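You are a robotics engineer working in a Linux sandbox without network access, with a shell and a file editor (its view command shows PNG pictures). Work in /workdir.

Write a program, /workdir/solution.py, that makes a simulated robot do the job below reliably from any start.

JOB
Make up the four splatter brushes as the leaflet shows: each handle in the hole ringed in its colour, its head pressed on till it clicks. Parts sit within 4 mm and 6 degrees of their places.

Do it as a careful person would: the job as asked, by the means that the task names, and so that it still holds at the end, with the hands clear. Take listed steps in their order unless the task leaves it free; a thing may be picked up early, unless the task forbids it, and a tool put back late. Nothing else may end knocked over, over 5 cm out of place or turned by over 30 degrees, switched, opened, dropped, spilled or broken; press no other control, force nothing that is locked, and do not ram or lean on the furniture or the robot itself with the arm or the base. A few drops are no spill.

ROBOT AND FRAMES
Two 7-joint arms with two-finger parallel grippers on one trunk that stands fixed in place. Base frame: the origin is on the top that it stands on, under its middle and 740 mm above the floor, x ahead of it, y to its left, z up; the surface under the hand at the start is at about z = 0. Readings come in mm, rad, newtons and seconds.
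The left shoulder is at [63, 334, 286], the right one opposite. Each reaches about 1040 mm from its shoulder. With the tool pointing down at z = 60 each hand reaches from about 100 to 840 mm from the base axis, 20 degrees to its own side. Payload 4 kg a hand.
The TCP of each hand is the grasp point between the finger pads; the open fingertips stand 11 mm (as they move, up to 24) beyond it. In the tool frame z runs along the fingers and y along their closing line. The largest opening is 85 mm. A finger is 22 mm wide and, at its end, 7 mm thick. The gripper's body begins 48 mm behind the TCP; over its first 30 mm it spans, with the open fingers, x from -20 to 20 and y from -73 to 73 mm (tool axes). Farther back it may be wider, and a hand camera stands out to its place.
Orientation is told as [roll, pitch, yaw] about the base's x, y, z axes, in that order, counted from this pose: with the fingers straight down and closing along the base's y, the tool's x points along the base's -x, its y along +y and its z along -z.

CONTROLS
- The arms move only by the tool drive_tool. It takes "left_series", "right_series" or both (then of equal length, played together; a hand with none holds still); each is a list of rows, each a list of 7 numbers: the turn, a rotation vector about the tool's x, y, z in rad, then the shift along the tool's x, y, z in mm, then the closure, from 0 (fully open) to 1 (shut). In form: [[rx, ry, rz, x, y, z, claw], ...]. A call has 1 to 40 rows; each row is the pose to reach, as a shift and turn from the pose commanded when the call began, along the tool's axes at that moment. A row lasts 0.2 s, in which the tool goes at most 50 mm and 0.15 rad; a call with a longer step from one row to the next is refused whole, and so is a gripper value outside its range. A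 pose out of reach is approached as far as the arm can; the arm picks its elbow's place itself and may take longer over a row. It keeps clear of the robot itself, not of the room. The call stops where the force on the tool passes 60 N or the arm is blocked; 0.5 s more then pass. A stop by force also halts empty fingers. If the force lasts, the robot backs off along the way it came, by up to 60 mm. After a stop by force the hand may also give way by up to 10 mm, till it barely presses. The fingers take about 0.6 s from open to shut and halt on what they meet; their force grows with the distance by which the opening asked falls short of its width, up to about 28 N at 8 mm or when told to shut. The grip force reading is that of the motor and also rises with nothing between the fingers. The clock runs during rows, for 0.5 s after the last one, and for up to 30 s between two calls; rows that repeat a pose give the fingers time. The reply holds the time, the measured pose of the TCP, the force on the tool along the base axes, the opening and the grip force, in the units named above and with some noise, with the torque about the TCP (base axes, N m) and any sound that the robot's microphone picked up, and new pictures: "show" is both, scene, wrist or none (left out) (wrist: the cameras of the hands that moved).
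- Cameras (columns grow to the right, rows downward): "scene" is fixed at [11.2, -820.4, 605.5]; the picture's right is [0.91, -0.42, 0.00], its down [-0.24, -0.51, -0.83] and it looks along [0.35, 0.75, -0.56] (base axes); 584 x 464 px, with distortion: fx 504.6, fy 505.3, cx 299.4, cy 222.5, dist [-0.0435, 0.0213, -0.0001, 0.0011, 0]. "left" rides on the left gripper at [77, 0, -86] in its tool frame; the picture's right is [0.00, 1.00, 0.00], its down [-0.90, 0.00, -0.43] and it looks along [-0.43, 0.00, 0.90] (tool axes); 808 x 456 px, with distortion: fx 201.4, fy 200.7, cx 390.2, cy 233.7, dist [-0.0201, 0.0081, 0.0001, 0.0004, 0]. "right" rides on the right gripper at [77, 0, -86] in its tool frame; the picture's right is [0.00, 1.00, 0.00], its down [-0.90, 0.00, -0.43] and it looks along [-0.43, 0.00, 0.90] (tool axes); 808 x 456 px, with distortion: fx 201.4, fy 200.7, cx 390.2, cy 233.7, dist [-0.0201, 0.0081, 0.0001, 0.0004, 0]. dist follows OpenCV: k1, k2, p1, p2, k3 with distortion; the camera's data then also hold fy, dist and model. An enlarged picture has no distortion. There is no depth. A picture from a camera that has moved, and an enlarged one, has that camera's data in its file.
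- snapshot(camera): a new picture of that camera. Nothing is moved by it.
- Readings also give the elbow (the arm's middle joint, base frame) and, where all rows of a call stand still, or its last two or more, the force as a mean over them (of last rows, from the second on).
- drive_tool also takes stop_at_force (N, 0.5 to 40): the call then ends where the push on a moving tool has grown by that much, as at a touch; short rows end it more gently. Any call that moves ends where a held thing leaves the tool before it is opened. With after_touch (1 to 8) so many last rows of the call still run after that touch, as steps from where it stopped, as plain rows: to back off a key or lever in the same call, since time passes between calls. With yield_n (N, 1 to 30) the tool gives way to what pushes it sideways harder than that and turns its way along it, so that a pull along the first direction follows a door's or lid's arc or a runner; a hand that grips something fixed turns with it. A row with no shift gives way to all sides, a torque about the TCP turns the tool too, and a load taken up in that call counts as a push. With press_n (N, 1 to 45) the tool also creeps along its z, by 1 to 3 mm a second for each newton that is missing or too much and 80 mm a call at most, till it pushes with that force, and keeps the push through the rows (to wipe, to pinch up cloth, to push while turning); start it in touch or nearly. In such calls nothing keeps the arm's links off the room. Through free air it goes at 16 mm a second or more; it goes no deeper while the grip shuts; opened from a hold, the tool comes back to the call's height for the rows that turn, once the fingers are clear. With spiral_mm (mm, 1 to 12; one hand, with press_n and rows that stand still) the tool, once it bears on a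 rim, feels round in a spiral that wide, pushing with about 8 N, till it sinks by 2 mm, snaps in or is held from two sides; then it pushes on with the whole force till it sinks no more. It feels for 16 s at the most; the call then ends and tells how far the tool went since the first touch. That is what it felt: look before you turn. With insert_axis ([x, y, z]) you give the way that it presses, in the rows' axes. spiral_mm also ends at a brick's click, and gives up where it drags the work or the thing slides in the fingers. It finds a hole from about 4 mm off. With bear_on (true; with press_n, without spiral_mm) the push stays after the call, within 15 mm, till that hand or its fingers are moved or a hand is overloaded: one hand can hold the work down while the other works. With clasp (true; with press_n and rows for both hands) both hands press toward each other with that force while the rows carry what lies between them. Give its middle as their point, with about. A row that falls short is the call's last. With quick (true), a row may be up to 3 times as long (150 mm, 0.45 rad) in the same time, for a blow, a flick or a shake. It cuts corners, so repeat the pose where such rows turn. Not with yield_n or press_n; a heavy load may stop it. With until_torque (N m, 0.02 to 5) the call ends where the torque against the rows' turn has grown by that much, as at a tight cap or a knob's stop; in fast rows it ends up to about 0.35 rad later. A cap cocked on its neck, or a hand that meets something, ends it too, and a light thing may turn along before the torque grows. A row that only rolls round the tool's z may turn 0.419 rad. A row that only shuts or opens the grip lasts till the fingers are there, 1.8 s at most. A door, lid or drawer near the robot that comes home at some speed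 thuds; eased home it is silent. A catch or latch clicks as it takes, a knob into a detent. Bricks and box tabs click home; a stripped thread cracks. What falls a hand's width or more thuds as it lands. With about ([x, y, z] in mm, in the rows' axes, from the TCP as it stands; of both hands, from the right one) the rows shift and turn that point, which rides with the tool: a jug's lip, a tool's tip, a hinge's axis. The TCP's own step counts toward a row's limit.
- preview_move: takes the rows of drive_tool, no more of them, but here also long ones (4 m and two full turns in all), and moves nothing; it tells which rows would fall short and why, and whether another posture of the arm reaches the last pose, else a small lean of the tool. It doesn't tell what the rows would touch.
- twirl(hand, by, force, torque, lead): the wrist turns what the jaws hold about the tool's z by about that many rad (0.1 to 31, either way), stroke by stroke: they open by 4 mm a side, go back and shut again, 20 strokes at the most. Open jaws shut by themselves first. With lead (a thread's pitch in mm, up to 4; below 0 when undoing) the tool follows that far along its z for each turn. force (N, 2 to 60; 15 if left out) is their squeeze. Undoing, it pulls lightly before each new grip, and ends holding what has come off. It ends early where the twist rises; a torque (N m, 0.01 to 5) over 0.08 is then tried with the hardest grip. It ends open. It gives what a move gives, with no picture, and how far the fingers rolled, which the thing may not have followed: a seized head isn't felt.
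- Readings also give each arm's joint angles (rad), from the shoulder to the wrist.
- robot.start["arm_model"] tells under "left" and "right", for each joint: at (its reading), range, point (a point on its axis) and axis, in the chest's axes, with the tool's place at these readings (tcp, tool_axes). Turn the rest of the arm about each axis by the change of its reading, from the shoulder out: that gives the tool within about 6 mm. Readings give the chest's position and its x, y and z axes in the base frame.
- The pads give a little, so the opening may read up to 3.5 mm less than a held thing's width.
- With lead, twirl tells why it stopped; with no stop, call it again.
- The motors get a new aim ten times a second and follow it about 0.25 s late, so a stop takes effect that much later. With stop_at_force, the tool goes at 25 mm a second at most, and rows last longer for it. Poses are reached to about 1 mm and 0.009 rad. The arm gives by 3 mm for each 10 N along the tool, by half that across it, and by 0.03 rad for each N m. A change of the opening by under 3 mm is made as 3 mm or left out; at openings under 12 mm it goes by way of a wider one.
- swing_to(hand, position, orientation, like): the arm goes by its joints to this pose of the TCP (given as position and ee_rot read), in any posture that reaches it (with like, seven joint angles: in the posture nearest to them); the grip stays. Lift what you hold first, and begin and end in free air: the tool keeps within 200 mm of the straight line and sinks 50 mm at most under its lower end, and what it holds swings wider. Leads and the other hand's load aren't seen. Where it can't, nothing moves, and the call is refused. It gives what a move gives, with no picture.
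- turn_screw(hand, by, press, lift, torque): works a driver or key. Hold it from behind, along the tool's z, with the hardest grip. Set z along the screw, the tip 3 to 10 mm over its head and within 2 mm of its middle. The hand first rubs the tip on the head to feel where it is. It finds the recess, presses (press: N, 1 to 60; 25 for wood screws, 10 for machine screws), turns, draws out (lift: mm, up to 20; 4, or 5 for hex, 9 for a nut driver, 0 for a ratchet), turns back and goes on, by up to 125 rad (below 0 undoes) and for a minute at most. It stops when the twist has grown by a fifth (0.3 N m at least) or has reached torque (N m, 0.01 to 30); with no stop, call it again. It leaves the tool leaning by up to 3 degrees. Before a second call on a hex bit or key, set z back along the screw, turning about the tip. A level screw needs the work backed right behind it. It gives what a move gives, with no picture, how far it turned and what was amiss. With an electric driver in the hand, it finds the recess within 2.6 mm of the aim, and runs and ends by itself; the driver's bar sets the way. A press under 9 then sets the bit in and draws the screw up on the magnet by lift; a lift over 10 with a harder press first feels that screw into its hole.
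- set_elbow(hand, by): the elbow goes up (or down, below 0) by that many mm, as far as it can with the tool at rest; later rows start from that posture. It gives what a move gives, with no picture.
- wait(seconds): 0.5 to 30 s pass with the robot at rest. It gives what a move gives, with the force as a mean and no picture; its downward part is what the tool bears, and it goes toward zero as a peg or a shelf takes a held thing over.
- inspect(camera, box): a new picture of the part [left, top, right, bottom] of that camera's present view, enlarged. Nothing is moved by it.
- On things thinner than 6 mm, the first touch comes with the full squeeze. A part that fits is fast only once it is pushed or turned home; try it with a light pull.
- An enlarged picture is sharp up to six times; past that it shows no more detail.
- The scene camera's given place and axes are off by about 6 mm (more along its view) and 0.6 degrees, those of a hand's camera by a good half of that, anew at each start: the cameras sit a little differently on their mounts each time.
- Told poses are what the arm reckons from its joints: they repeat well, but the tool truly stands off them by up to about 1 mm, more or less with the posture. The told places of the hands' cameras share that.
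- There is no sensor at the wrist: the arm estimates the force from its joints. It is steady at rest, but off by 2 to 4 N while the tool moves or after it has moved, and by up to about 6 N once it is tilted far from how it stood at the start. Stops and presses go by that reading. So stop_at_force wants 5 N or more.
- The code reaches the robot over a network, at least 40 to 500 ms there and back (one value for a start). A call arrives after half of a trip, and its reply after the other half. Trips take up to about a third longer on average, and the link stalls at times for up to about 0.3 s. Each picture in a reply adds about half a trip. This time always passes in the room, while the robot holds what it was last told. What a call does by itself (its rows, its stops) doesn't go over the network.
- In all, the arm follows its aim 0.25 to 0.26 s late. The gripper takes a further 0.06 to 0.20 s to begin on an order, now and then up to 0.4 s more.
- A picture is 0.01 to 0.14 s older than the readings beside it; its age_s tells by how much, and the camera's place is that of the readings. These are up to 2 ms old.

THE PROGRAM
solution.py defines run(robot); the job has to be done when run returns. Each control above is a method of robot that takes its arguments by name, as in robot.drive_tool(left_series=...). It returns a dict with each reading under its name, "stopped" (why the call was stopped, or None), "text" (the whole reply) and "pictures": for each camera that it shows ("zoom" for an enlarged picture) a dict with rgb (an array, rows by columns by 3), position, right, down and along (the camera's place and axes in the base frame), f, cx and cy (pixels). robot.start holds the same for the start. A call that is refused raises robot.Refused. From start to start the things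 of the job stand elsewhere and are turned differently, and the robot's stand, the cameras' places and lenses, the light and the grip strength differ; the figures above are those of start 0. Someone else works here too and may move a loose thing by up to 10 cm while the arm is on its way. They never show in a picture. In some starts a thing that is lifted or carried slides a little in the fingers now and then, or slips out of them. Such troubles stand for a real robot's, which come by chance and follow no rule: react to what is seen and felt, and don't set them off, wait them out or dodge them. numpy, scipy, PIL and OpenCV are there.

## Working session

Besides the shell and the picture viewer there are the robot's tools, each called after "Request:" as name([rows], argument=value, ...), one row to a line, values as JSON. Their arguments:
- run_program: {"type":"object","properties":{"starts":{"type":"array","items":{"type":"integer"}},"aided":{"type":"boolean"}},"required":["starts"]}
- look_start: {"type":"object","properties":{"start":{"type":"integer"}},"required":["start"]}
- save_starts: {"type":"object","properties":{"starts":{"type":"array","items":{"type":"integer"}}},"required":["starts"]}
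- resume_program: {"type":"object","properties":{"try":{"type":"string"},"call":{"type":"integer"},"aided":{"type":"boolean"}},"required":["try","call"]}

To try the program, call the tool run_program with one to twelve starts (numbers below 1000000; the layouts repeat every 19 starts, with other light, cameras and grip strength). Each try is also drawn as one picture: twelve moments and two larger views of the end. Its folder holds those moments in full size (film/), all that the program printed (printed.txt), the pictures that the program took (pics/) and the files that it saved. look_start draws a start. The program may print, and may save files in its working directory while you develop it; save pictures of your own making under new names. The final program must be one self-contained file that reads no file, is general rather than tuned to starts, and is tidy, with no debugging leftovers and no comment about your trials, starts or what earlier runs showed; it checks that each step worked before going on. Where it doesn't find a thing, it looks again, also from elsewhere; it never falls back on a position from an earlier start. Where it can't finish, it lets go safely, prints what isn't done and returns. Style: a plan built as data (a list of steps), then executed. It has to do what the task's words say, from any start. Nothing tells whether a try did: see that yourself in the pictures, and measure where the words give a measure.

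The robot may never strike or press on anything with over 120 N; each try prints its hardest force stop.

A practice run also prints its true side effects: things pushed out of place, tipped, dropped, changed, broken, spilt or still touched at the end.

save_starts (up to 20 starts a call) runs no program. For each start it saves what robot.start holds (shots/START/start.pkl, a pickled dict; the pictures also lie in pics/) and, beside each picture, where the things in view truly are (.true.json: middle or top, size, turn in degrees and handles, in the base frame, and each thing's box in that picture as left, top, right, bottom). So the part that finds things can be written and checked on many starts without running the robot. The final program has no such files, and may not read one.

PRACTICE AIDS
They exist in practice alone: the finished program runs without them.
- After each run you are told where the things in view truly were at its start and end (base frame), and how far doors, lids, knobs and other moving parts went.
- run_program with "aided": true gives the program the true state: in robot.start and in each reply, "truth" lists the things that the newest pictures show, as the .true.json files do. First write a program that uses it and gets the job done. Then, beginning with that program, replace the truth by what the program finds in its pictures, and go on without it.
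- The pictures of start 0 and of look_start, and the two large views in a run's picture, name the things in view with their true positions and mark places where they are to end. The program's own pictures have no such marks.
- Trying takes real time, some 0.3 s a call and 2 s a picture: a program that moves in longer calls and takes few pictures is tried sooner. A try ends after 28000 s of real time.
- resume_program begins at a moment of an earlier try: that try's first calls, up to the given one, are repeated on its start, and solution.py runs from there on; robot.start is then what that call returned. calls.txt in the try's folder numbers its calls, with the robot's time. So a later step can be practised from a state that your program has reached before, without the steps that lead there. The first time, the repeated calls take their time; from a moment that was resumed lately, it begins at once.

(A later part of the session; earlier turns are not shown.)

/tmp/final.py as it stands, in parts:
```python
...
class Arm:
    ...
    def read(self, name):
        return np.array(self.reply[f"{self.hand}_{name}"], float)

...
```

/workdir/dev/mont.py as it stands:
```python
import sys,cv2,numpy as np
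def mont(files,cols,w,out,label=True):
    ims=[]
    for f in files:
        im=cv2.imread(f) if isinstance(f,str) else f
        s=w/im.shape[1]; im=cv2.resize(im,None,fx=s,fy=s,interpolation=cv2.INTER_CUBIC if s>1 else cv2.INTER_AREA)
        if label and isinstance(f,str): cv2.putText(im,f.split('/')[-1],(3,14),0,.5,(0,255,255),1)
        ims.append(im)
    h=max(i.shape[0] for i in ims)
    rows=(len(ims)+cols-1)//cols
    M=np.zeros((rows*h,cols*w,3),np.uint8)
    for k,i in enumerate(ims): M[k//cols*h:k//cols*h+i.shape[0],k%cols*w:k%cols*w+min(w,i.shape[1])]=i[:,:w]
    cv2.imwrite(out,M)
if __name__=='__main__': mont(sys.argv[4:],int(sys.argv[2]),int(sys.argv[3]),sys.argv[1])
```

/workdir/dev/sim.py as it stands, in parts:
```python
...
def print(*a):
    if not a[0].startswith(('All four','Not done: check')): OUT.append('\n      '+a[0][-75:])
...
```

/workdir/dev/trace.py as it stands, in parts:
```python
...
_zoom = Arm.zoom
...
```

```bash
cd /workdir && sed -n 150,196p runs/045_start210/calls.txt | tr '\n' ';' | sed 's/ s / /g'; ls runs/045_start210/pics | grep png | sed -n 40,62p | tr '\n' ' '; cat runs/045_start210/pics/203_zoom.json
```

```text
150 451.5 swing_to;151 451.8 inspect;152 454.9 swing_to;153 457.4 swing_to;154 457.7 inspect;155 464.8 swing_to;156 465.1 inspect;157 472.3 swing_to;158 472.6 inspect;159 484.6 swing_to;160 487.9 swing_to;161 491.2 swing_to;162 494.6 swing_to;163 498.0 swing_to;164 501.4 swing_to;165 504.4 swing_to;166 506.8 drive_tool;167 507.1 inspect;168 509.9 drive_tool;169 511.7 drive_tool;170 514.9 drive_tool;171 515.9 drive_tool;172 519.5 swing_to;173 524.0 swing_to;174 526.1 drive_tool;175 526.4 inspect;176 527.7 drive_tool;177 528.0 inspect;178 529.9 drive_tool;179 532.3 drive_tool;180 533.5 drive_tool;181 533.8 inspect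;182 535.7 drive_tool;183 538.2 drive_tool;184 539.4 drive_tool;185 539.7 inspect;186 541.6 drive_tool;187 544.0 drive_tool;188 545.2 drive_tool;189 549.6 drive_tool;190 555.1 swing_to;191 560.6 swing_to;192 560.9 inspect;193 563.3 swing_to;194 563.6 inspect;195 572.0 swing_to;196 579.9 swing_to;165_zoom.png 173_zoom.png 184_zoom.png 186_zoom.png 188_zoom.png 191_zoom.png 194_zoom.png 196_zoom.png 206_zoom.png 215_zoom.png 217_zoom.png 221_zoom.png 225_zoom.png 233_zoom.png 235_zoom.png 239_zoom.png 245_zoom.png 249_zoom.png 253_zoom.png 264_zoom.png 266_zoom.png 268_zoom.png 273_zoom.png cat: runs/045_start210/pics/203_zoom.json: No such file or directory
```

```bash
cd /workdir/runs/045_start210 && grep inspect calls.txt | awk '{print NR-1, $1}' | sed -n 42,62p | tr '\n' ';'; python - <<'E'
import glob,sys
sys.path.insert(0,'/workdir/dev')
from mont import mont
F=sorted(glob.glob('pics/*_zoom.png'))
calls=[int(l.split()[0]) for l in open('calls.txt') if 'inspect' in l]
M=dict(zip(calls,F)); print([(c,M[c]) for c in (167,175,177,181,185,203,207,211)])
mont([M[c] for c in (167,175,177,181,203,211)],3,620,'/workdir/view/a.png')
print(open(M[177].replace('png','json')).read())
E
```

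```text
41 154;42 156;43 158;44 167;45 175;46 177;47 181;48 185;49 192;50 194;51 197;52 203;53 207;54 211;55 220;56 222;57 224;58 228;59 240;60 243;61 245;[(167, 'pics/206_zoom.png'), (175, 'pics/215_zoom.png'), (177, 'pics/217_zoom.png'), (181, 'pics/221_zoom.png'), (185, 'pics/225_zoom.png'), (203, 'pics/245_zoom.png'), (207, 'pics/249_zoom.png'), (211, 'pics/253_zoom.png')]
{"position": [277.6, 209.6, 142.0], "right": [0.2618, -0.9651, 0.0001], "down": [-0.2651, -0.0719, 0.9615], "along": [-0.928, -0.2519, -0.2746], "f": 355.5, "cx": 403.1, "cy": 248.5, "age_s": 0.082}
```

View /workdir/view/a.png

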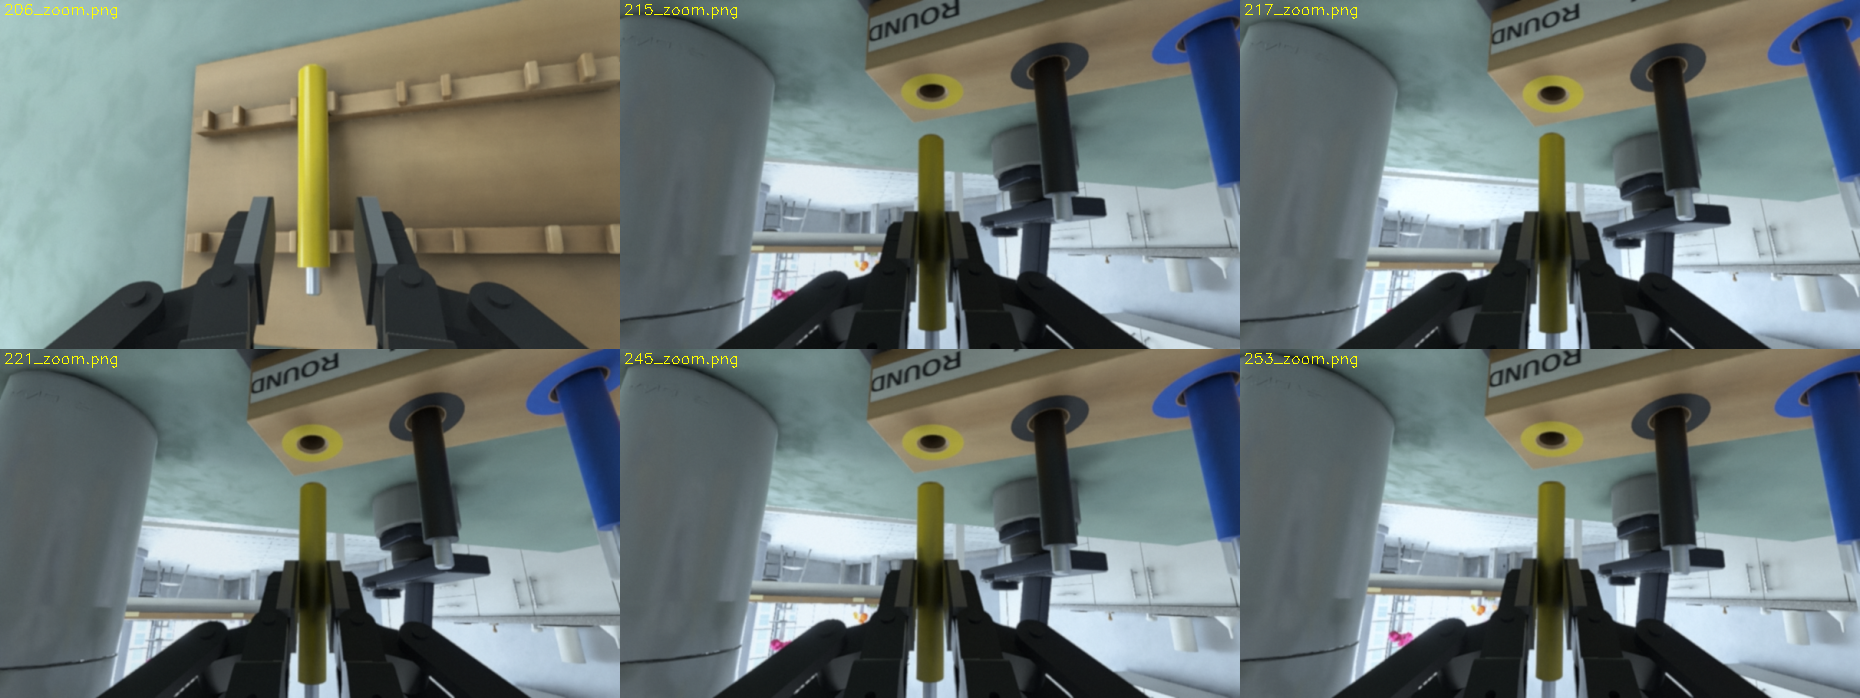

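```bash
cd /workdir && cat > solution.py <<'E'
import numpy as np
def run(robot):
    s = robot.start
    print({k: s[k] for k in s if k.startswith("right") or k == "stopped"})
    r = robot.snapshot(camera="right")
    for t in r["truth"]:
        if "yellow" in t["name"] or "stand" in t["name"]: print({k: v for k, v in t.items() if k != "box"})
E
```

```text
(no output)
```

Request:
resume_program(try="045_start210", call=179, aided=true)

```text
start 210: the program ran to its end; ended at 533 s after 1 calls; force stops 0; side effects: handle yellow is still touched; picture: runs/047_start210/film.png
truly, at the start (base frame, mm): brush stand middle [200.0, 101.0, 26.0], turned 126.0 degrees; red brush handle middle [292.0, 386.0, 25.0], turned 158.0 degrees; blue brush handle middle [196.0, 425.0, 25.0], turned 158.0 degrees; black brush handle middle [341.0, 367.0, 25.0], turned 158.0 degrees; yellow brush handle middle [244.0, 406.0, 25.0], turned 158.0 degrees; flat brush head middle [198.0, -88.0, 10.0], turned -152.0 degrees; stencil brush head middle [252.0, -232.0, 17.0], turned -57.0 degrees; fan brush head middle [200.0, -174.0, 13.0], turned -39.0 degrees; round brush head middle [414.0, -214.0, 7.0], turned -168.0 degrees; brush leaflet middle [549.0, 13.0, 133.0], turned -88.0 degrees; handle board middle [267.0, 396.0, 13.0], turned -112.0 degrees; brush head board middle [285.0, -182.0, 9.0], turned -98.0 degrees
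truly, at the end (base frame, mm): brush stand middle [200.0, 101.0, 26.0], turned 126.0 degrees; red brush handle middle [252.0, 28.0, 74.0], turned -128.0 degrees; blue brush handle middle [217.0, 77.0, 74.0], turned -151.0 degrees; black brush handle middle [182.0, 126.0, 74.0], turned -150.0 degrees; yellow brush handle middle [147.0, 175.0, 106.0], turned -151.0 degrees; flat brush head middle [198.0, -88.0, 10.0], turned -152.0 degrees; fan brush head middle [200.0, -174.0, 13.0], turned -39.0 degrees; round brush head middle [414.0, -214.0, 7.0], turned -168.0 degrees; handle board middle [269.0, 395.0, 13.0], turned -112.0 degrees; brush head board middle [285.0, -182.0, 9.0], turned -98.0 degrees; brush leaflet middle [549.0, 13.0, 133.0], turned -88.0 degrees
{'stopped': "stopped in row 8 (right hand): the force on the tool changed by as much as was asked; the commanded pose now lies on the row's line, as far along as the tool got", 'right_position': [166.2, 179.9, 114.7], 'right_ee_rot': [-0.004, -0.843, -2.873], 'right_ft_force': [-1.0, -0.8, 0.3], 'right_moment': [0.25, -0.19, 0.29], 'right_grip_width': 13.7, 'right_gripper_force': 32.8, 'right_joint angles': [0.934, 1.15, -0.297, 0.922, -0.344, 1.669, -0.805], 'right_elbow': [291.9, -25.0, 460.0], "right joints allow a turn about the tool's z of": [2.443, -4.538]}
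{'name': 'brush stand', 'centre': [200.0, 101.0, 26.0], 'size': [240.0, 84.0, 52.0], 'yaw': 126.0, 'tilt': 0, 'foot_top_z': [0.0, 52.0]}
{'name': 'yellow brush handle', 'centre': [147.0, 175.0, 106.0], 'size': [14.0, 14.0, 107.0], 'yaw': -151.0, 'tilt': 7, 'foot_top_z': [51.0, 160.0]}
```

```bash
cd /workdir && cat dev/final.sh dev/build.sh && ls src old dev && wc -l src/* && bash dev/final.sh && diff solution.py old/final_v1.py && echo same
```

```text
#!/bin/bash
cd /workdir && cat src/*.py | grep -v '#dbg$' > ${1:-solution.py} && python - ${1:-solution.py} <<'P'
import ast,sys,re,collections,builtins
s=open(sys.argv[1]).read(); t=ast.parse(s)
words=collections.Counter(re.findall(r'[A-Za-z_]\w*',s))
for n in ast.walk(t):
    names=[]
    if isinstance(n,(ast.FunctionDef,ast.ClassDef)): names=[n.name]
    elif isinstance(n,(ast.Import,ast.ImportFrom)): names=[a.asname or a.name for a in n.names]
    elif isinstance(n,ast.Name) and isinstance(n.ctx,ast.Store): names=[n.id]
    elif isinstance(n,ast.Attribute) and isinstance(n.ctx,ast.Store): names=[n.attr]
    for k in names:
        if words[k]<2 and not k.startswith('__') and k!='run': print('unused',k)
for f in ast.walk(t):
    if isinstance(f,ast.FunctionDef):
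        st={n.id for n in ast.walk(f) if isinstance(n,ast.Name) and isinstance(n.ctx,ast.Store)}|{a.arg for a in f.args.args}
        ld={n.id for n in ast.walk(f) if isinstance(n,ast.Name) and isinstance(n.ctx,ast.Load)}
        for k in st-ld-{'_','self'}: print('unused local',f.name,k)
known=set(dir(builtins))|{n.id for n in ast.walk(t) if isinstance(n,ast.Name) and isinstance(n.ctx,ast.Store)}|{n.arg for n in ast.walk(t) if isinstance(n,ast.arg)}|{n.name for n in ast.walk(t) if isinstance(n,(ast.FunctionDef,ast.ClassDef,ast.ExceptHandler))}|{(a.asname or a.name) for n in ast.walk(t) if isinstance(n,(ast.Import,ast.ImportFrom)) for a in n.names}
print('undefined',{n.id for n in ast.walk(t) if isinstance(n,ast.Name)}-known)
L=s.split('\n'); print(len(L),'lines; over 120:',sum(len(l)>120 for l in L),'max',max(map(len,L)))
P
#!/bin/bash
# usage: build.sh [extra files appended]
cd /workdir && cat src/*.py "$@" > solution.py && python -c "import ast;ast.parse(open('solution.py').read())" && wc -l solution.py
dev:
base.py
build.sh
cal.pkl
cal0.pk
cal1.pk
cal1.py
cal1t.py
cal2.py
cal2t.py
calT.pkl
collect.py
common.py
dbg.py
exp.py
faults.py
final.sh
fit0.pkl
fit1.pkl
heads0.pk
heads1.pk
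kin.py
load.py
m1.py
mock.py
mont.py
moved.py
ov.py
ov2.py
q.py
res.py
sim.py
simall.sh
simr.py
sub.py
t1.py
t10.py
t11.py
t12.py
t13.py
t14.py
t15.py
t16.py
t17.py
t18.py
t19.py
t2.py
t20.py
t21.py
t22.py
t23.py
t24.py
t25.py
t26.py
t27.py
t28.py
t29.py
t3.py
t30.py
t31.py
t32.py
t33.py
t34.py
t35.py
t36.py
t37.py
t4.py
t5.py
t6.py
t7.py
t8.py
t9.py
takes.py
trace.py
worlds.pk
x1.py
x2.py
x3.py

old:
a_head.py
b_shapes.py
c_fit.py
final_v1.py

src:
a_head.py
b_shapes.py
c_fit.py
d_survey.py
e_arm.py
f_cell.py
g_holds.py
h_look.py
i_work.py
j_plan.py
  145 src/a_head.py
  131 src/b_shapes.py
  189 src/c_fit.py
  165 src/d_survey.py
  269 src/e_arm.py
  140 src/f_cell.py
   76 src/g_holds.py
  221 src/h_look.py
  328 src/i_work.py
  135 src/j_plan.py
 1799 total
undefined set()
1780 lines; over 120: 0 max 120
same
```

```bash
cd /workdir && cat src/a_head.py src/b_shapes.py src/c_fit.py
```

```text
"""Make up the four splatter brushes.

Each handle goes butt first into the hole ringed in its colour; then the flat,
stencil, fan and round heads are pressed onto them in the leaflet's order.
Lengths are in mm, angles in rad, places in the base frame unless said otherwise.
"""
import contextlib
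import copy
import itertools
import re
from collections import Counter
from dataclasses import dataclass, replace

import cv2
import numpy as np
from scipy import ndimage
from scipy.optimize import least_squares
from scipy.sparse.csgraph import dijkstra
from scipy.spatial.transform import Rotation

UP = np.array([0.0, 0.0, 1.0])
TOOL_DOWN = np.diag([-1.0, 1.0, -1.0])


class Trouble(Exception):
    """A step did not go as planned."""


class OutOfReach(Trouble):
    """The arm has no posture for what it was to do."""


class DeadEnd(Trouble):
    """A part cannot be found or gripped, though every way was tried."""


# ---------------------------------------------------------------- geometry

def unit(v):
    v = np.asarray(v, float)
    return v / np.maximum(np.linalg.norm(v, axis=-1, keepdims=True), 1e-9)


def turn(vector):
    return Rotation.from_rotvec(vector).as_matrix()


def turn_between(a, b):
    """Rotation vector, in the base frame, that takes the axes a to the axes b."""
    return Rotation.from_matrix(b @ np.swapaxes(a, -1, -2)).as_rotvec()


def axes_from(z, x):
    z = unit(z)
    x = unit(x - z * np.dot(x, z))
    return np.column_stack([x, np.cross(z, x), z])


def heading(angle):
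    return np.array([np.cos(angle), np.sin(angle), 0.0])


def cross(a, b):
    return a[..., [1, 2, 0]] * b[..., [2, 0, 1]] - a[..., [2, 0, 1]] * b[..., [1, 2, 0]]


def angle_between(a, b):
    return float(np.arccos(np.clip(np.dot(unit(a), unit(b)), -1, 1)))


@dataclass(frozen=True)
class Pose:
    p: np.ndarray
    R: np.ndarray

    def __matmul__(self, other):
        return Pose(self.p + self.R @ other.p, self.R @ other.R)

    def inverse(self):
        return Pose(-self.R.T @ self.p, self.R.T)

    def out(self, points):
        return np.asarray(points, float) @ self.R.T + self.p

    def into(self, points):
        return (np.asarray(points, float) - self.p) @ self.R

    def shifted(self, by):
        return Pose(self.p + by, self.R)

    def along(self, length):
        return self.p + length * self.axis

    @property
    def axis(self):
        return self.R[:, 2]


def level(x, y, z, yaw):
    return Pose(np.array([x, y, z], float), turn(yaw * UP))


def is_upright(pose):
    return pose.axis[2] > 0.9


def yaw_of(pose):
    return float(np.arctan2(pose.R[1, 0], pose.R[0, 0]))


@dataclass(frozen=True)
class Block:
    """An obstacle: a box about a pose, padded all round."""
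    pose: Pose
    half: tuple
    padding: float = 0.0

    def at(self, frame):
        return replace(self, pose=frame @ self.pose)

    def distance(self, points):
        beyond = np.abs(self.pose.into(points)) - self.half
        outside = np.sqrt((np.maximum(beyond, 0) ** 2).sum(-1))
        return outside + np.minimum(beyond.max(-1), 0) - self.padding

    def hides(self, eye, points):
        eye, half = self.pose.into(eye), np.add(self.half, self.padding)
        shares = (np.array([[-half], [half]]) - eye) / (self.pose.into(points) - eye + 1e-9)
        enter, leave = shares.min(0).max(-1), shares.max(0).min(-1)
        return (enter < np.minimum(leave, 1)) & (leave > 0)


def box(middle, half, padding=0.0):
    return Block(level(*middle, 0), half, padding)


def rod(a, b, radius):
    a, b = np.asarray(a, float), np.asarray(b, float)
    return Block(Pose((a + b) / 2, axes_from(b - a, np.array([0.53, 0.67, 0.51]))),
                 (0, 0, np.linalg.norm(b - a) / 2), radius)


def clearance(blocks, centres, radii=0.0):
    """Least distance between the blocks and each row of balls."""
    return np.min([(block.distance(centres) - radii).min(-1) for block in blocks], axis=0)


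# ---------------------------------------------------------------- the things

def ellipse(x, y, z, a, b, spacing):
    t = np.linspace(0, 2 * np.pi, int(np.pi * (a + b) / spacing) + 1, endpoint=False)
    return (np.column_stack([x + a * np.cos(t), y + b * np.sin(t), np.full_like(t, z)]),
            np.column_stack([-a * np.sin(t), b * np.cos(t), np.zeros_like(t)]))


def joined(lines):
    points, tangents = zip(*lines)
    return np.vstack(points), unit(np.vstack(tangents))


@dataclass(frozen=True)
class Part:
    """A head or handle: elliptic sections (z, half width in x, in y) from the socket or butt up.

    creases: the sections that show as edges; barrel: the z up to which it is round and thick.
    """
    sections: tuple
    creases: tuple
    barrel: float
    hair_from: float = np.inf
    bladed: bool = False

    @property
    def length(self):
        return self.sections[-1][0]

    def radii(self, z):
        s = np.array(self.sections)
        return [np.interp(z, s[:, 0], s[:, k], left=1e-3, right=1e-3) for k in (1, 2)]

    def balls(self, pose):
        z = np.linspace(8, self.length - 8, int(self.length / 12))
        return np.column_stack([pose.along(z[:, None]), np.maximum(self.radii(z)[0], 9.5)])

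    def blocks(self, pose):
        body = box((0, 0, self.length / 2), (0, 0, self.length / 2 - 5), self.sections[1][1])
        blades = [box((0, 0, z), (a - b, 0, 3), b) for z, a, b in self.sections if a > 12]
        return [solid.at(pose) for solid in (body, *blades)]

    def outline(self, eye, spacing):
        """Points and directions of the edges that the part shows to an eye in its own frame."""
        lines = [ellipse(0, 0, z, a, b, spacing) for z, a, b in self.creases]
        angles = np.linspace(0, 2 * np.pi, 73)
        cos, sin = np.cos(angles), np.sin(angles)
        for (z0, a0, b0), (z1, a1, b1) in zip(self.sections, self.sections[1:]):
            if z1 - z0 < 1.5:
                continue
            da, db = (a1 - a0) / (z1 - z0), (b1 - b0) / (z1 - z0)
            z = np.arange(z0 + 0.7, z1 - 0.5, spacing)[:, None]
            a, b = a0 + da * (z - z0), b0 + db * (z - z0)
            facing = (b * cos * (eye[0] - a * cos) + a * sin * (eye[1] - b * sin)
                      - (da * b * cos ** 2 + db * a * sin ** 2) * (eye[2] - z))
            i, j = np.nonzero(facing[:, :-1] * facing[:, 1:] < 0)
            t = angles[j] + angles[1] * facing[i, j] / (facing[i, j] - facing[i, j + 1])
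            lines.append((np.column_stack([a[i, 0] * np.cos(t), b[i, 0] * np.sin(t), z[i, 0]]),
                          np.column_stack([da * np.cos(t), db * np.sin(t), np.ones_like(t)])))
        points, tangents = joined(lines)
        ray = points[:, None] + unit(eye - points)[:, None] * np.array([0.5, 1, 2, 3.5, 6, 10, 15, 22])[:, None]
        a, b = self.radii(ray[..., 2])
        seen = ((ray[..., 0] / a) ** 2 + (ray[..., 1] / b) ** 2 > 0.985).all(1)
        return points[seen], tangents[seen]


@dataclass(frozen=True)
class Fixture:
    """A thing that stands level: its solids, and the circles (x, y, z, r) and slab that show as edges."""
    solids: tuple
    circles: tuple = ()
    slab: tuple = ()
    hair_from = np.inf

    def blocks(self, pose):
        return [solid.at(pose) for solid in self.solids]

    def outline(self, eye, spacing):
        lines = [ellipse(x, y, z, r, r, spacing) for x, y, z, r in self.circles]
        for out, along in itertools.permutations(np.eye(3)[:2], 2) if self.slab else ():
            run = np.arange(2 - along @ self.slab, along @ self.slab - 1, 2 * spacing)[:, None] * along
            for side in (-1, 1):
                heights = (0, self.slab[2]) if side * out @ eye > out @ self.slab + 0.15 * eye[2] else self.slab[2:]
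                lines += [(run + side * out * self.slab + z * UP, 0 * run + along) for z in heights]
        return joined(lines)


FERRULE = ((0, 9.3, 9.3), (3.1, 9.3, 9.3), (4.1, 8.35, 8.35), (20.1, 8.35, 8.35))


def head_part(mouth, hair, bladed=False):
    """A head, from the section where the hair leaves the ferrule and the sections of the hair."""
    tapered = mouth[2] < 7
    rims = ((0, 4.8, 4.8),) + (FERRULE if tapered else FERRULE[:-1])
    barrel = FERRULE[-1][0] if tapered else mouth[0]
    return Part(FERRULE + (mouth,) + hair, rims + (mouth, hair[-1]), barrel, mouth[0], bladed)


HEADS = {
    "flat": head_part((32.1, 9.5, 3.2), ((45, 10.5, 2.9), (55.5, 10, 0.8)), True),
    "stencil": head_part((32.1, 8.35, 8.35), ((51.5, 9.5, 9.5),)),
    "fan": head_part((32.1, 4.9, 3.0), ((50, 18.5, 1.8), (53.6, 10, 1.5), (55.2, 2, 1.2)), True),
    "round": head_part((32.1, 4.8, 4.8), ((42.5, 4.9, 4.9), (51.5, 3.3, 3.3), (59, 0.6, 0.6))),
}
BRUSHES = {"flat": "red", "stencil": "blue", "fan": "black", "round": "yellow"}
SHOULDER = 95.0
# A handle's ends are listed thrice, so that they weigh against its long sides in a fit.
HANDLE = Part(sections=((0, 5.9, 5.9), (1.2, 6.7, 6.7), (SHOULDER, 6.7, 6.7),
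                        (SHOULDER + 0.01, 3.15, 3.15), (105.9, 3.15, 3.15), (106.7, 2.5, 2.5)),
              creases=((0, 5.9, 5.9), (SHOULDER, 6.7, 6.7), (106.7, 2.5, 2.5)) * 3, barrel=SHOULDER)

RINGS = {"red": -90.0, "blue": -30.0, "black": 30.0, "yellow": 90.0}
RING_TOP, RING_RADIUS, HOLE_FLOOR = 52.0, 17.5, 20.5
PEGS = tuple(itertools.product((-35, 35), (-41, 41)))
FIXTURES = {
    "stand": Fixture((box((0, 0, 5), (120, 42, 5)), box((0, 0, 26), (117, 31, 26))),
                     circles=tuple((x, 0, RING_TOP, RING_RADIUS) for x in RINGS.values())),
    "rack": Fixture((box((0, 0, 4), (80, 110, 4)), *(box((x, 0, 17), (9, 96, 9)) for x in (-32.5, 32.5))),
                    slab=(80, 110, 8)),
    "board": Fixture((box((0, 0, 4), (75, 85, 4)), *(box((x, y, 10), (0.6, 0.6, 4.4), 2.7) for x, y in PEGS)),
                     circles=tuple((x, y, 17, 3.2) for x, y in PEGS), slab=(75, 85, 8)),
    "leaflet": Fixture((Block(Pose(np.array([85, 0, 123]), turn([0, 0.47, 0])), (20, 212, 150)),
                        box((145, 0, 100), (50, 212, 100)))),
}
# The rim of the stand's foot, which could be taken for the black handle.
BLACK_FOOT = Fixture(tuple(box((side * x, side * y, 5), half) for side in (-1, 1)
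                           for x, y, half in ((0, 36, (120, 6, 5)), (115, 0, (5, 42, 5)))))
WALL = box((435, 0, 500), (200, 900, 500))
SHAPES = {**FIXTURES, **HEADS, **dict.fromkeys(RINGS, HANDLE)}


# ---------------------------------------------------------------- pictures and outline fitting

class View:
    """An undistorted picture with the pose of its camera (x right, y down, z along)."""

    def __init__(self, picture, camera, tool, screens):
        self.rgb = np.asarray(picture["rgb"], np.float32)
        self.f, self.centre = picture["f"], np.array([picture["cx"], picture["cy"]])
        self.camera, self.tool, self.screens = camera, tool, screens
        self._layers = None

    def project(self, points):
        c = self.camera.into(points)
        return self.f * c[..., :2] / np.maximum(c[..., 2:], 1.0) + self.centre

    def holds(self, pixels, margin=2):
        size = np.array(self.rgb.shape[1::-1])
        return ((pixels > margin) & (pixels < size - 1 - margin)).all(-1)

    def shows(self, points):
        hidden = [screen.hides(self.camera.p, points) for screen in self.screens]
        return self.holds(self.project(points), 5) & ~np.any(hidden, axis=0)

    def behind(self, blocks):
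        """This view, minding that these blocks are in the way as well."""
        view = copy.copy(self)
        view.screens = self.screens + blocks
        return view

    def sample(self, image, pixels):
        return cv2.remap(image, pixels.astype(np.float32), None, cv2.INTER_LINEAR, borderMode=cv2.BORDER_REPLICATE)

    @property
    def layers(self):
        """Log brightness, two colour ratios and the amount of fine texture."""
        if self._layers is None:
            r, g, b = np.moveaxis(np.log(self.rgb + 20), -1, 0)
            light = (r + g + b) / 3
            fine = cv2.GaussianBlur(light, (0, 0), 0.7) - cv2.GaussianBlur(light, (0, 0), 1.8)
            grain = np.log(cv2.GaussianBlur(np.abs(fine), (0, 0), 1.5) + 0.008)
            self._layers = np.dstack([light, 2.5 * (r - g), 1.5 * (b - g), 0.25 * grain])
        return self._layers


def edge_peaks(view, pixels, normals, reach, blur, smear, channels, keep=6):
    """Offsets (px) and clearness (0..1) of the best edges across each outline point."""
    steps = np.arange(-reach, reach + 1.0)
    tangents = normals[:, ::-1] * [1, -1]
    line = pixels[:, None] + normals[:, None] * steps[:, None]
    strip = np.mean([view.sample(view.layers, line + k * tangents[:, None])
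                     for k in np.linspace(-smear, smear, 5)], axis=0)[..., :channels]
    slope = blur * np.linalg.norm(ndimage.gaussian_filter1d(strip, blur, axis=1, order=1, mode="nearest"), axis=2)
    clutter = ndimage.median_filter(slope, (1, int(6 * blur) * 2 + 1), mode="reflect")
    clear = slope ** 2 / (slope ** 2 + (0.012 + 2 * clutter) ** 2)
    before, middle, after = slope[:, :-2], slope[:, 1:-1], slope[:, 2:]
    clear = clear[:, 1:-1] * ((middle > before) & (middle >= after))
    offset = steps[1:-1] + 0.5 * (after - before) / np.maximum(2 * middle - before - after, 1e-9)
    best = np.argsort(-clear, axis=1)[:, :keep]
    return np.clip(np.take_along_axis(offset, best, 1), -reach, reach), np.take_along_axis(clear, best, 1)


def edge_evidence(shape, pose, pivot, views, reach, spacing):
    """For each outline point: how it moves with the pose, and the edges near it (all in mm)."""
    rows = []
    for view in views:
        local, tangents = shape.outline(pose.into(view.camera.p), spacing)
        points = pose.out(local)
        pixels = view.project(points)
        way = view.project(points + 0.1 * tangents @ pose.R.T) - pixels
        scale = view.f / max(view.camera.into(pivot)[2], 20.0)
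        good = view.shows(points) & (np.linalg.norm(way, axis=1) > 0.03 * scale)
        hair = local[:, 2] > shape.hair_from + 0.1
        hard, soft = (good & ~hair, 1.2, 3, 1.0), (good & hair, max(0.45 * scale, 1.3), 4, 0.7)
        for pick, blur, channels, weight in (hard, soft):
            if not pick.any():
                continue
            normals = unit(way[pick])[:, ::-1] * [1, -1]
            push = np.column_stack([((view.project(points[pick] + 0.1 * e) - pixels[pick]) * normals).sum(1)
                                    for e in np.eye(3)]) / (0.1 * scale)
            offset, clear = edge_peaks(view, pixels[pick], normals, int(reach * scale + 3 * blur) + 3,
                                       blur, 0.6 * scale, channels)
            rows.append((np.hstack([push, np.cross(points[pick] - pivot, push)]), offset / scale, clear,
                         np.full(pick.sum(), weight), np.full(pick.sum(), 0.5 * blur / scale)))
    return [np.concatenate(column) for column in zip(*rows)] if rows else None


def best_step(evidence, basis, offset, reach, rng):
    """Random search, in units of the prior's spread, for the step that lays the outline on most edges."""
    motion, edges, clear, weight, width = evidence
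    motion = (motion @ basis).astype(np.float32)
    grid = np.arange(-reach, reach, 0.08)
    count = np.arange(len(motion))
    mean = np.zeros(basis.shape[1])
    cover = np.linalg.inv(motion.T @ motion / len(motion) / (0.45 * reach) ** 2 + np.eye(len(mean)))
    for blur in np.geomspace(0.2 * reach, 0.05 * reach, 6):
        spread = np.hypot(width, blur)[:, None, None]
        table = (clear[..., None] * np.exp(-0.5 * ((grid - edges[..., None]) / spread) ** 2)).max(1)
        table[:, [0, -1]] = np.minimum(table[:, [0, -1]], table.mean())
        steps = np.vstack([mean, rng.multivariate_normal(mean, cover, 300)])
        cell = np.clip((steps.astype(np.float32) @ motion.T + reach) / 0.08 + 0.5, 0, len(grid) - 1).astype(int)
        gain = table[count, cell] @ weight / weight.sum() - 0.003 * ((steps + offset) ** 2).sum(1)
        elite = steps[np.argsort(-gain)[:20]]
        mean, cover = elite.mean(0), 0.75 * np.cov(elite.T).reshape(cover.shape) + 0.15 * cover
    return mean


def polish_step(evidence, basis, offset):
    """Weighted least squares on the nearest edges; returns the step and the share of the outline found."""
    motion, edges, clear, weight, width = evidence
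    motion = motion @ basis
    step = np.zeros(basis.shape[1])
    for blur in (0.25, 0.2, 0.15, 0.12, 0.1, 0.1):
        spread = np.hypot(width, blur)
        near = clear * np.exp(-0.5 * ((edges - (motion @ step)[:, None]) / spread[:, None]) ** 2)
        target = np.take_along_axis(edges, near.argmax(1)[:, None], 1)[:, 0]
        trust = 0.1 * weight * near.max(1) / spread ** 2
        step = np.linalg.solve(motion.T @ (motion * trust[:, None]) + np.eye(len(step)),
                               motion.T @ (trust * target) - offset)
    return step, float(near.max(1) @ weight / weight.sum())


def fit_outline(shape, pose, views, basis, pivot, reaches=(4.0, 2.0), spacing=1.2):
    """Move a pose within basis (columns: likely shifts and turns about pivot) till its outline fits."""
    rng = np.random.default_rng(0)
    anchor = pose.into(pivot)
    offset, score = np.zeros(basis.shape[1]), 0.0
    for reach in (*reaches, 0, 0):
        pivot = pose.out(anchor)
        evidence = edge_evidence(shape, pose, pivot, views, reach or 0.8, spacing * (1.6 if reach else 1))
        if evidence is None or len(evidence[0]) < 12:
            return pose, 0.0
        if reach:
            step = best_step(evidence, basis, offset, reach, rng)
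        else:
            step, score = polish_step(evidence, basis, offset)
        offset = offset + step
        move = basis @ step
        spin = turn(move[3:])
        pose = Pose(pivot + move[:3] + spin @ (pose.p - pivot), spin @ pose.R)
    return pose, score


def best_of(fits):
    return max(fits, key=lambda fit: fit[1])


def freedoms(shifts=(), turns=()):
    zero = np.zeros(3)
    return np.column_stack([np.r_[s, zero] for s in shifts] + [np.r_[zero, t] for t in turns])


def fit_level(shape, pose, views, spread, reaches, rise=0.3, spacing=1.5):
    """Fit a thing that stands level: it may shift, turn about the vertical and be a little higher or lower."""
    basis = freedoms(np.diag([spread, spread, rise]), [spread / 100 * UP])
    return fit_outline(shape, pose, views, basis, pose.p, reaches, spacing)


def ring_sightings(view, stand):
    """Where one view has the middle of each ring that it shows well, in the camera's frame."""
    stand, _ = best_of(fit_level(FIXTURES["stand"], stand.shifted(shift), [view], 5.0, (10, 5), rise=3.0)
                       for shift in itertools.product(*2 * [(-16, -8, 0, 8, 16)], [0]))
    for x in RINGS.values():
        ring, middle = Fixture((), ((x, 0, RING_TOP, RING_RADIUS),)), np.array([x, 0, RING_TOP])
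        if view.shows(stand.out(ring.outline(None, 3.0)[0])).mean() > 0.9:
            pose, score = fit_outline(ring, stand, [view], freedoms(2 * np.eye(3)[:2]), stand.out(middle), (2.5,))
            if score > 0.35:
                yield view.tool, middle, view.camera.into(pose.out(middle))


def true_mount(views, mount, stand):
    """How the camera truly sits on the hand, from views of the stand's rings."""
    sightings = [sighting for view in views for sighting in ring_sightings(view, stand)]

    def unpack(v):
        return mount @ Pose(3 * v[:3], turn(0.006 * v[3:6])), stand @ level(*(v[6:] * [30, 30, 0.3, 0.3]))

    def misses(v):
        camera, place = unpack(v)
        rays = [((tool @ camera).into(place.out(middle)), seen) for tool, middle, seen in sightings]
        return np.r_[np.ravel([(ray - seen * ray[2] / seen[2])[:2] for ray, seen in rays]) / 0.3, v]

    if len(sightings) < 2 * len(views):
        raise Trouble("the stand's rings are not in view")
    best = least_squares(misses, np.zeros(10), loss="soft_l1", f_scale=3.0)
    if np.percentile(np.abs(best.fun[:-10]), 85) > 4:
        raise Trouble("the views of the stand do not agree")
    return unpack(best.x)
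```

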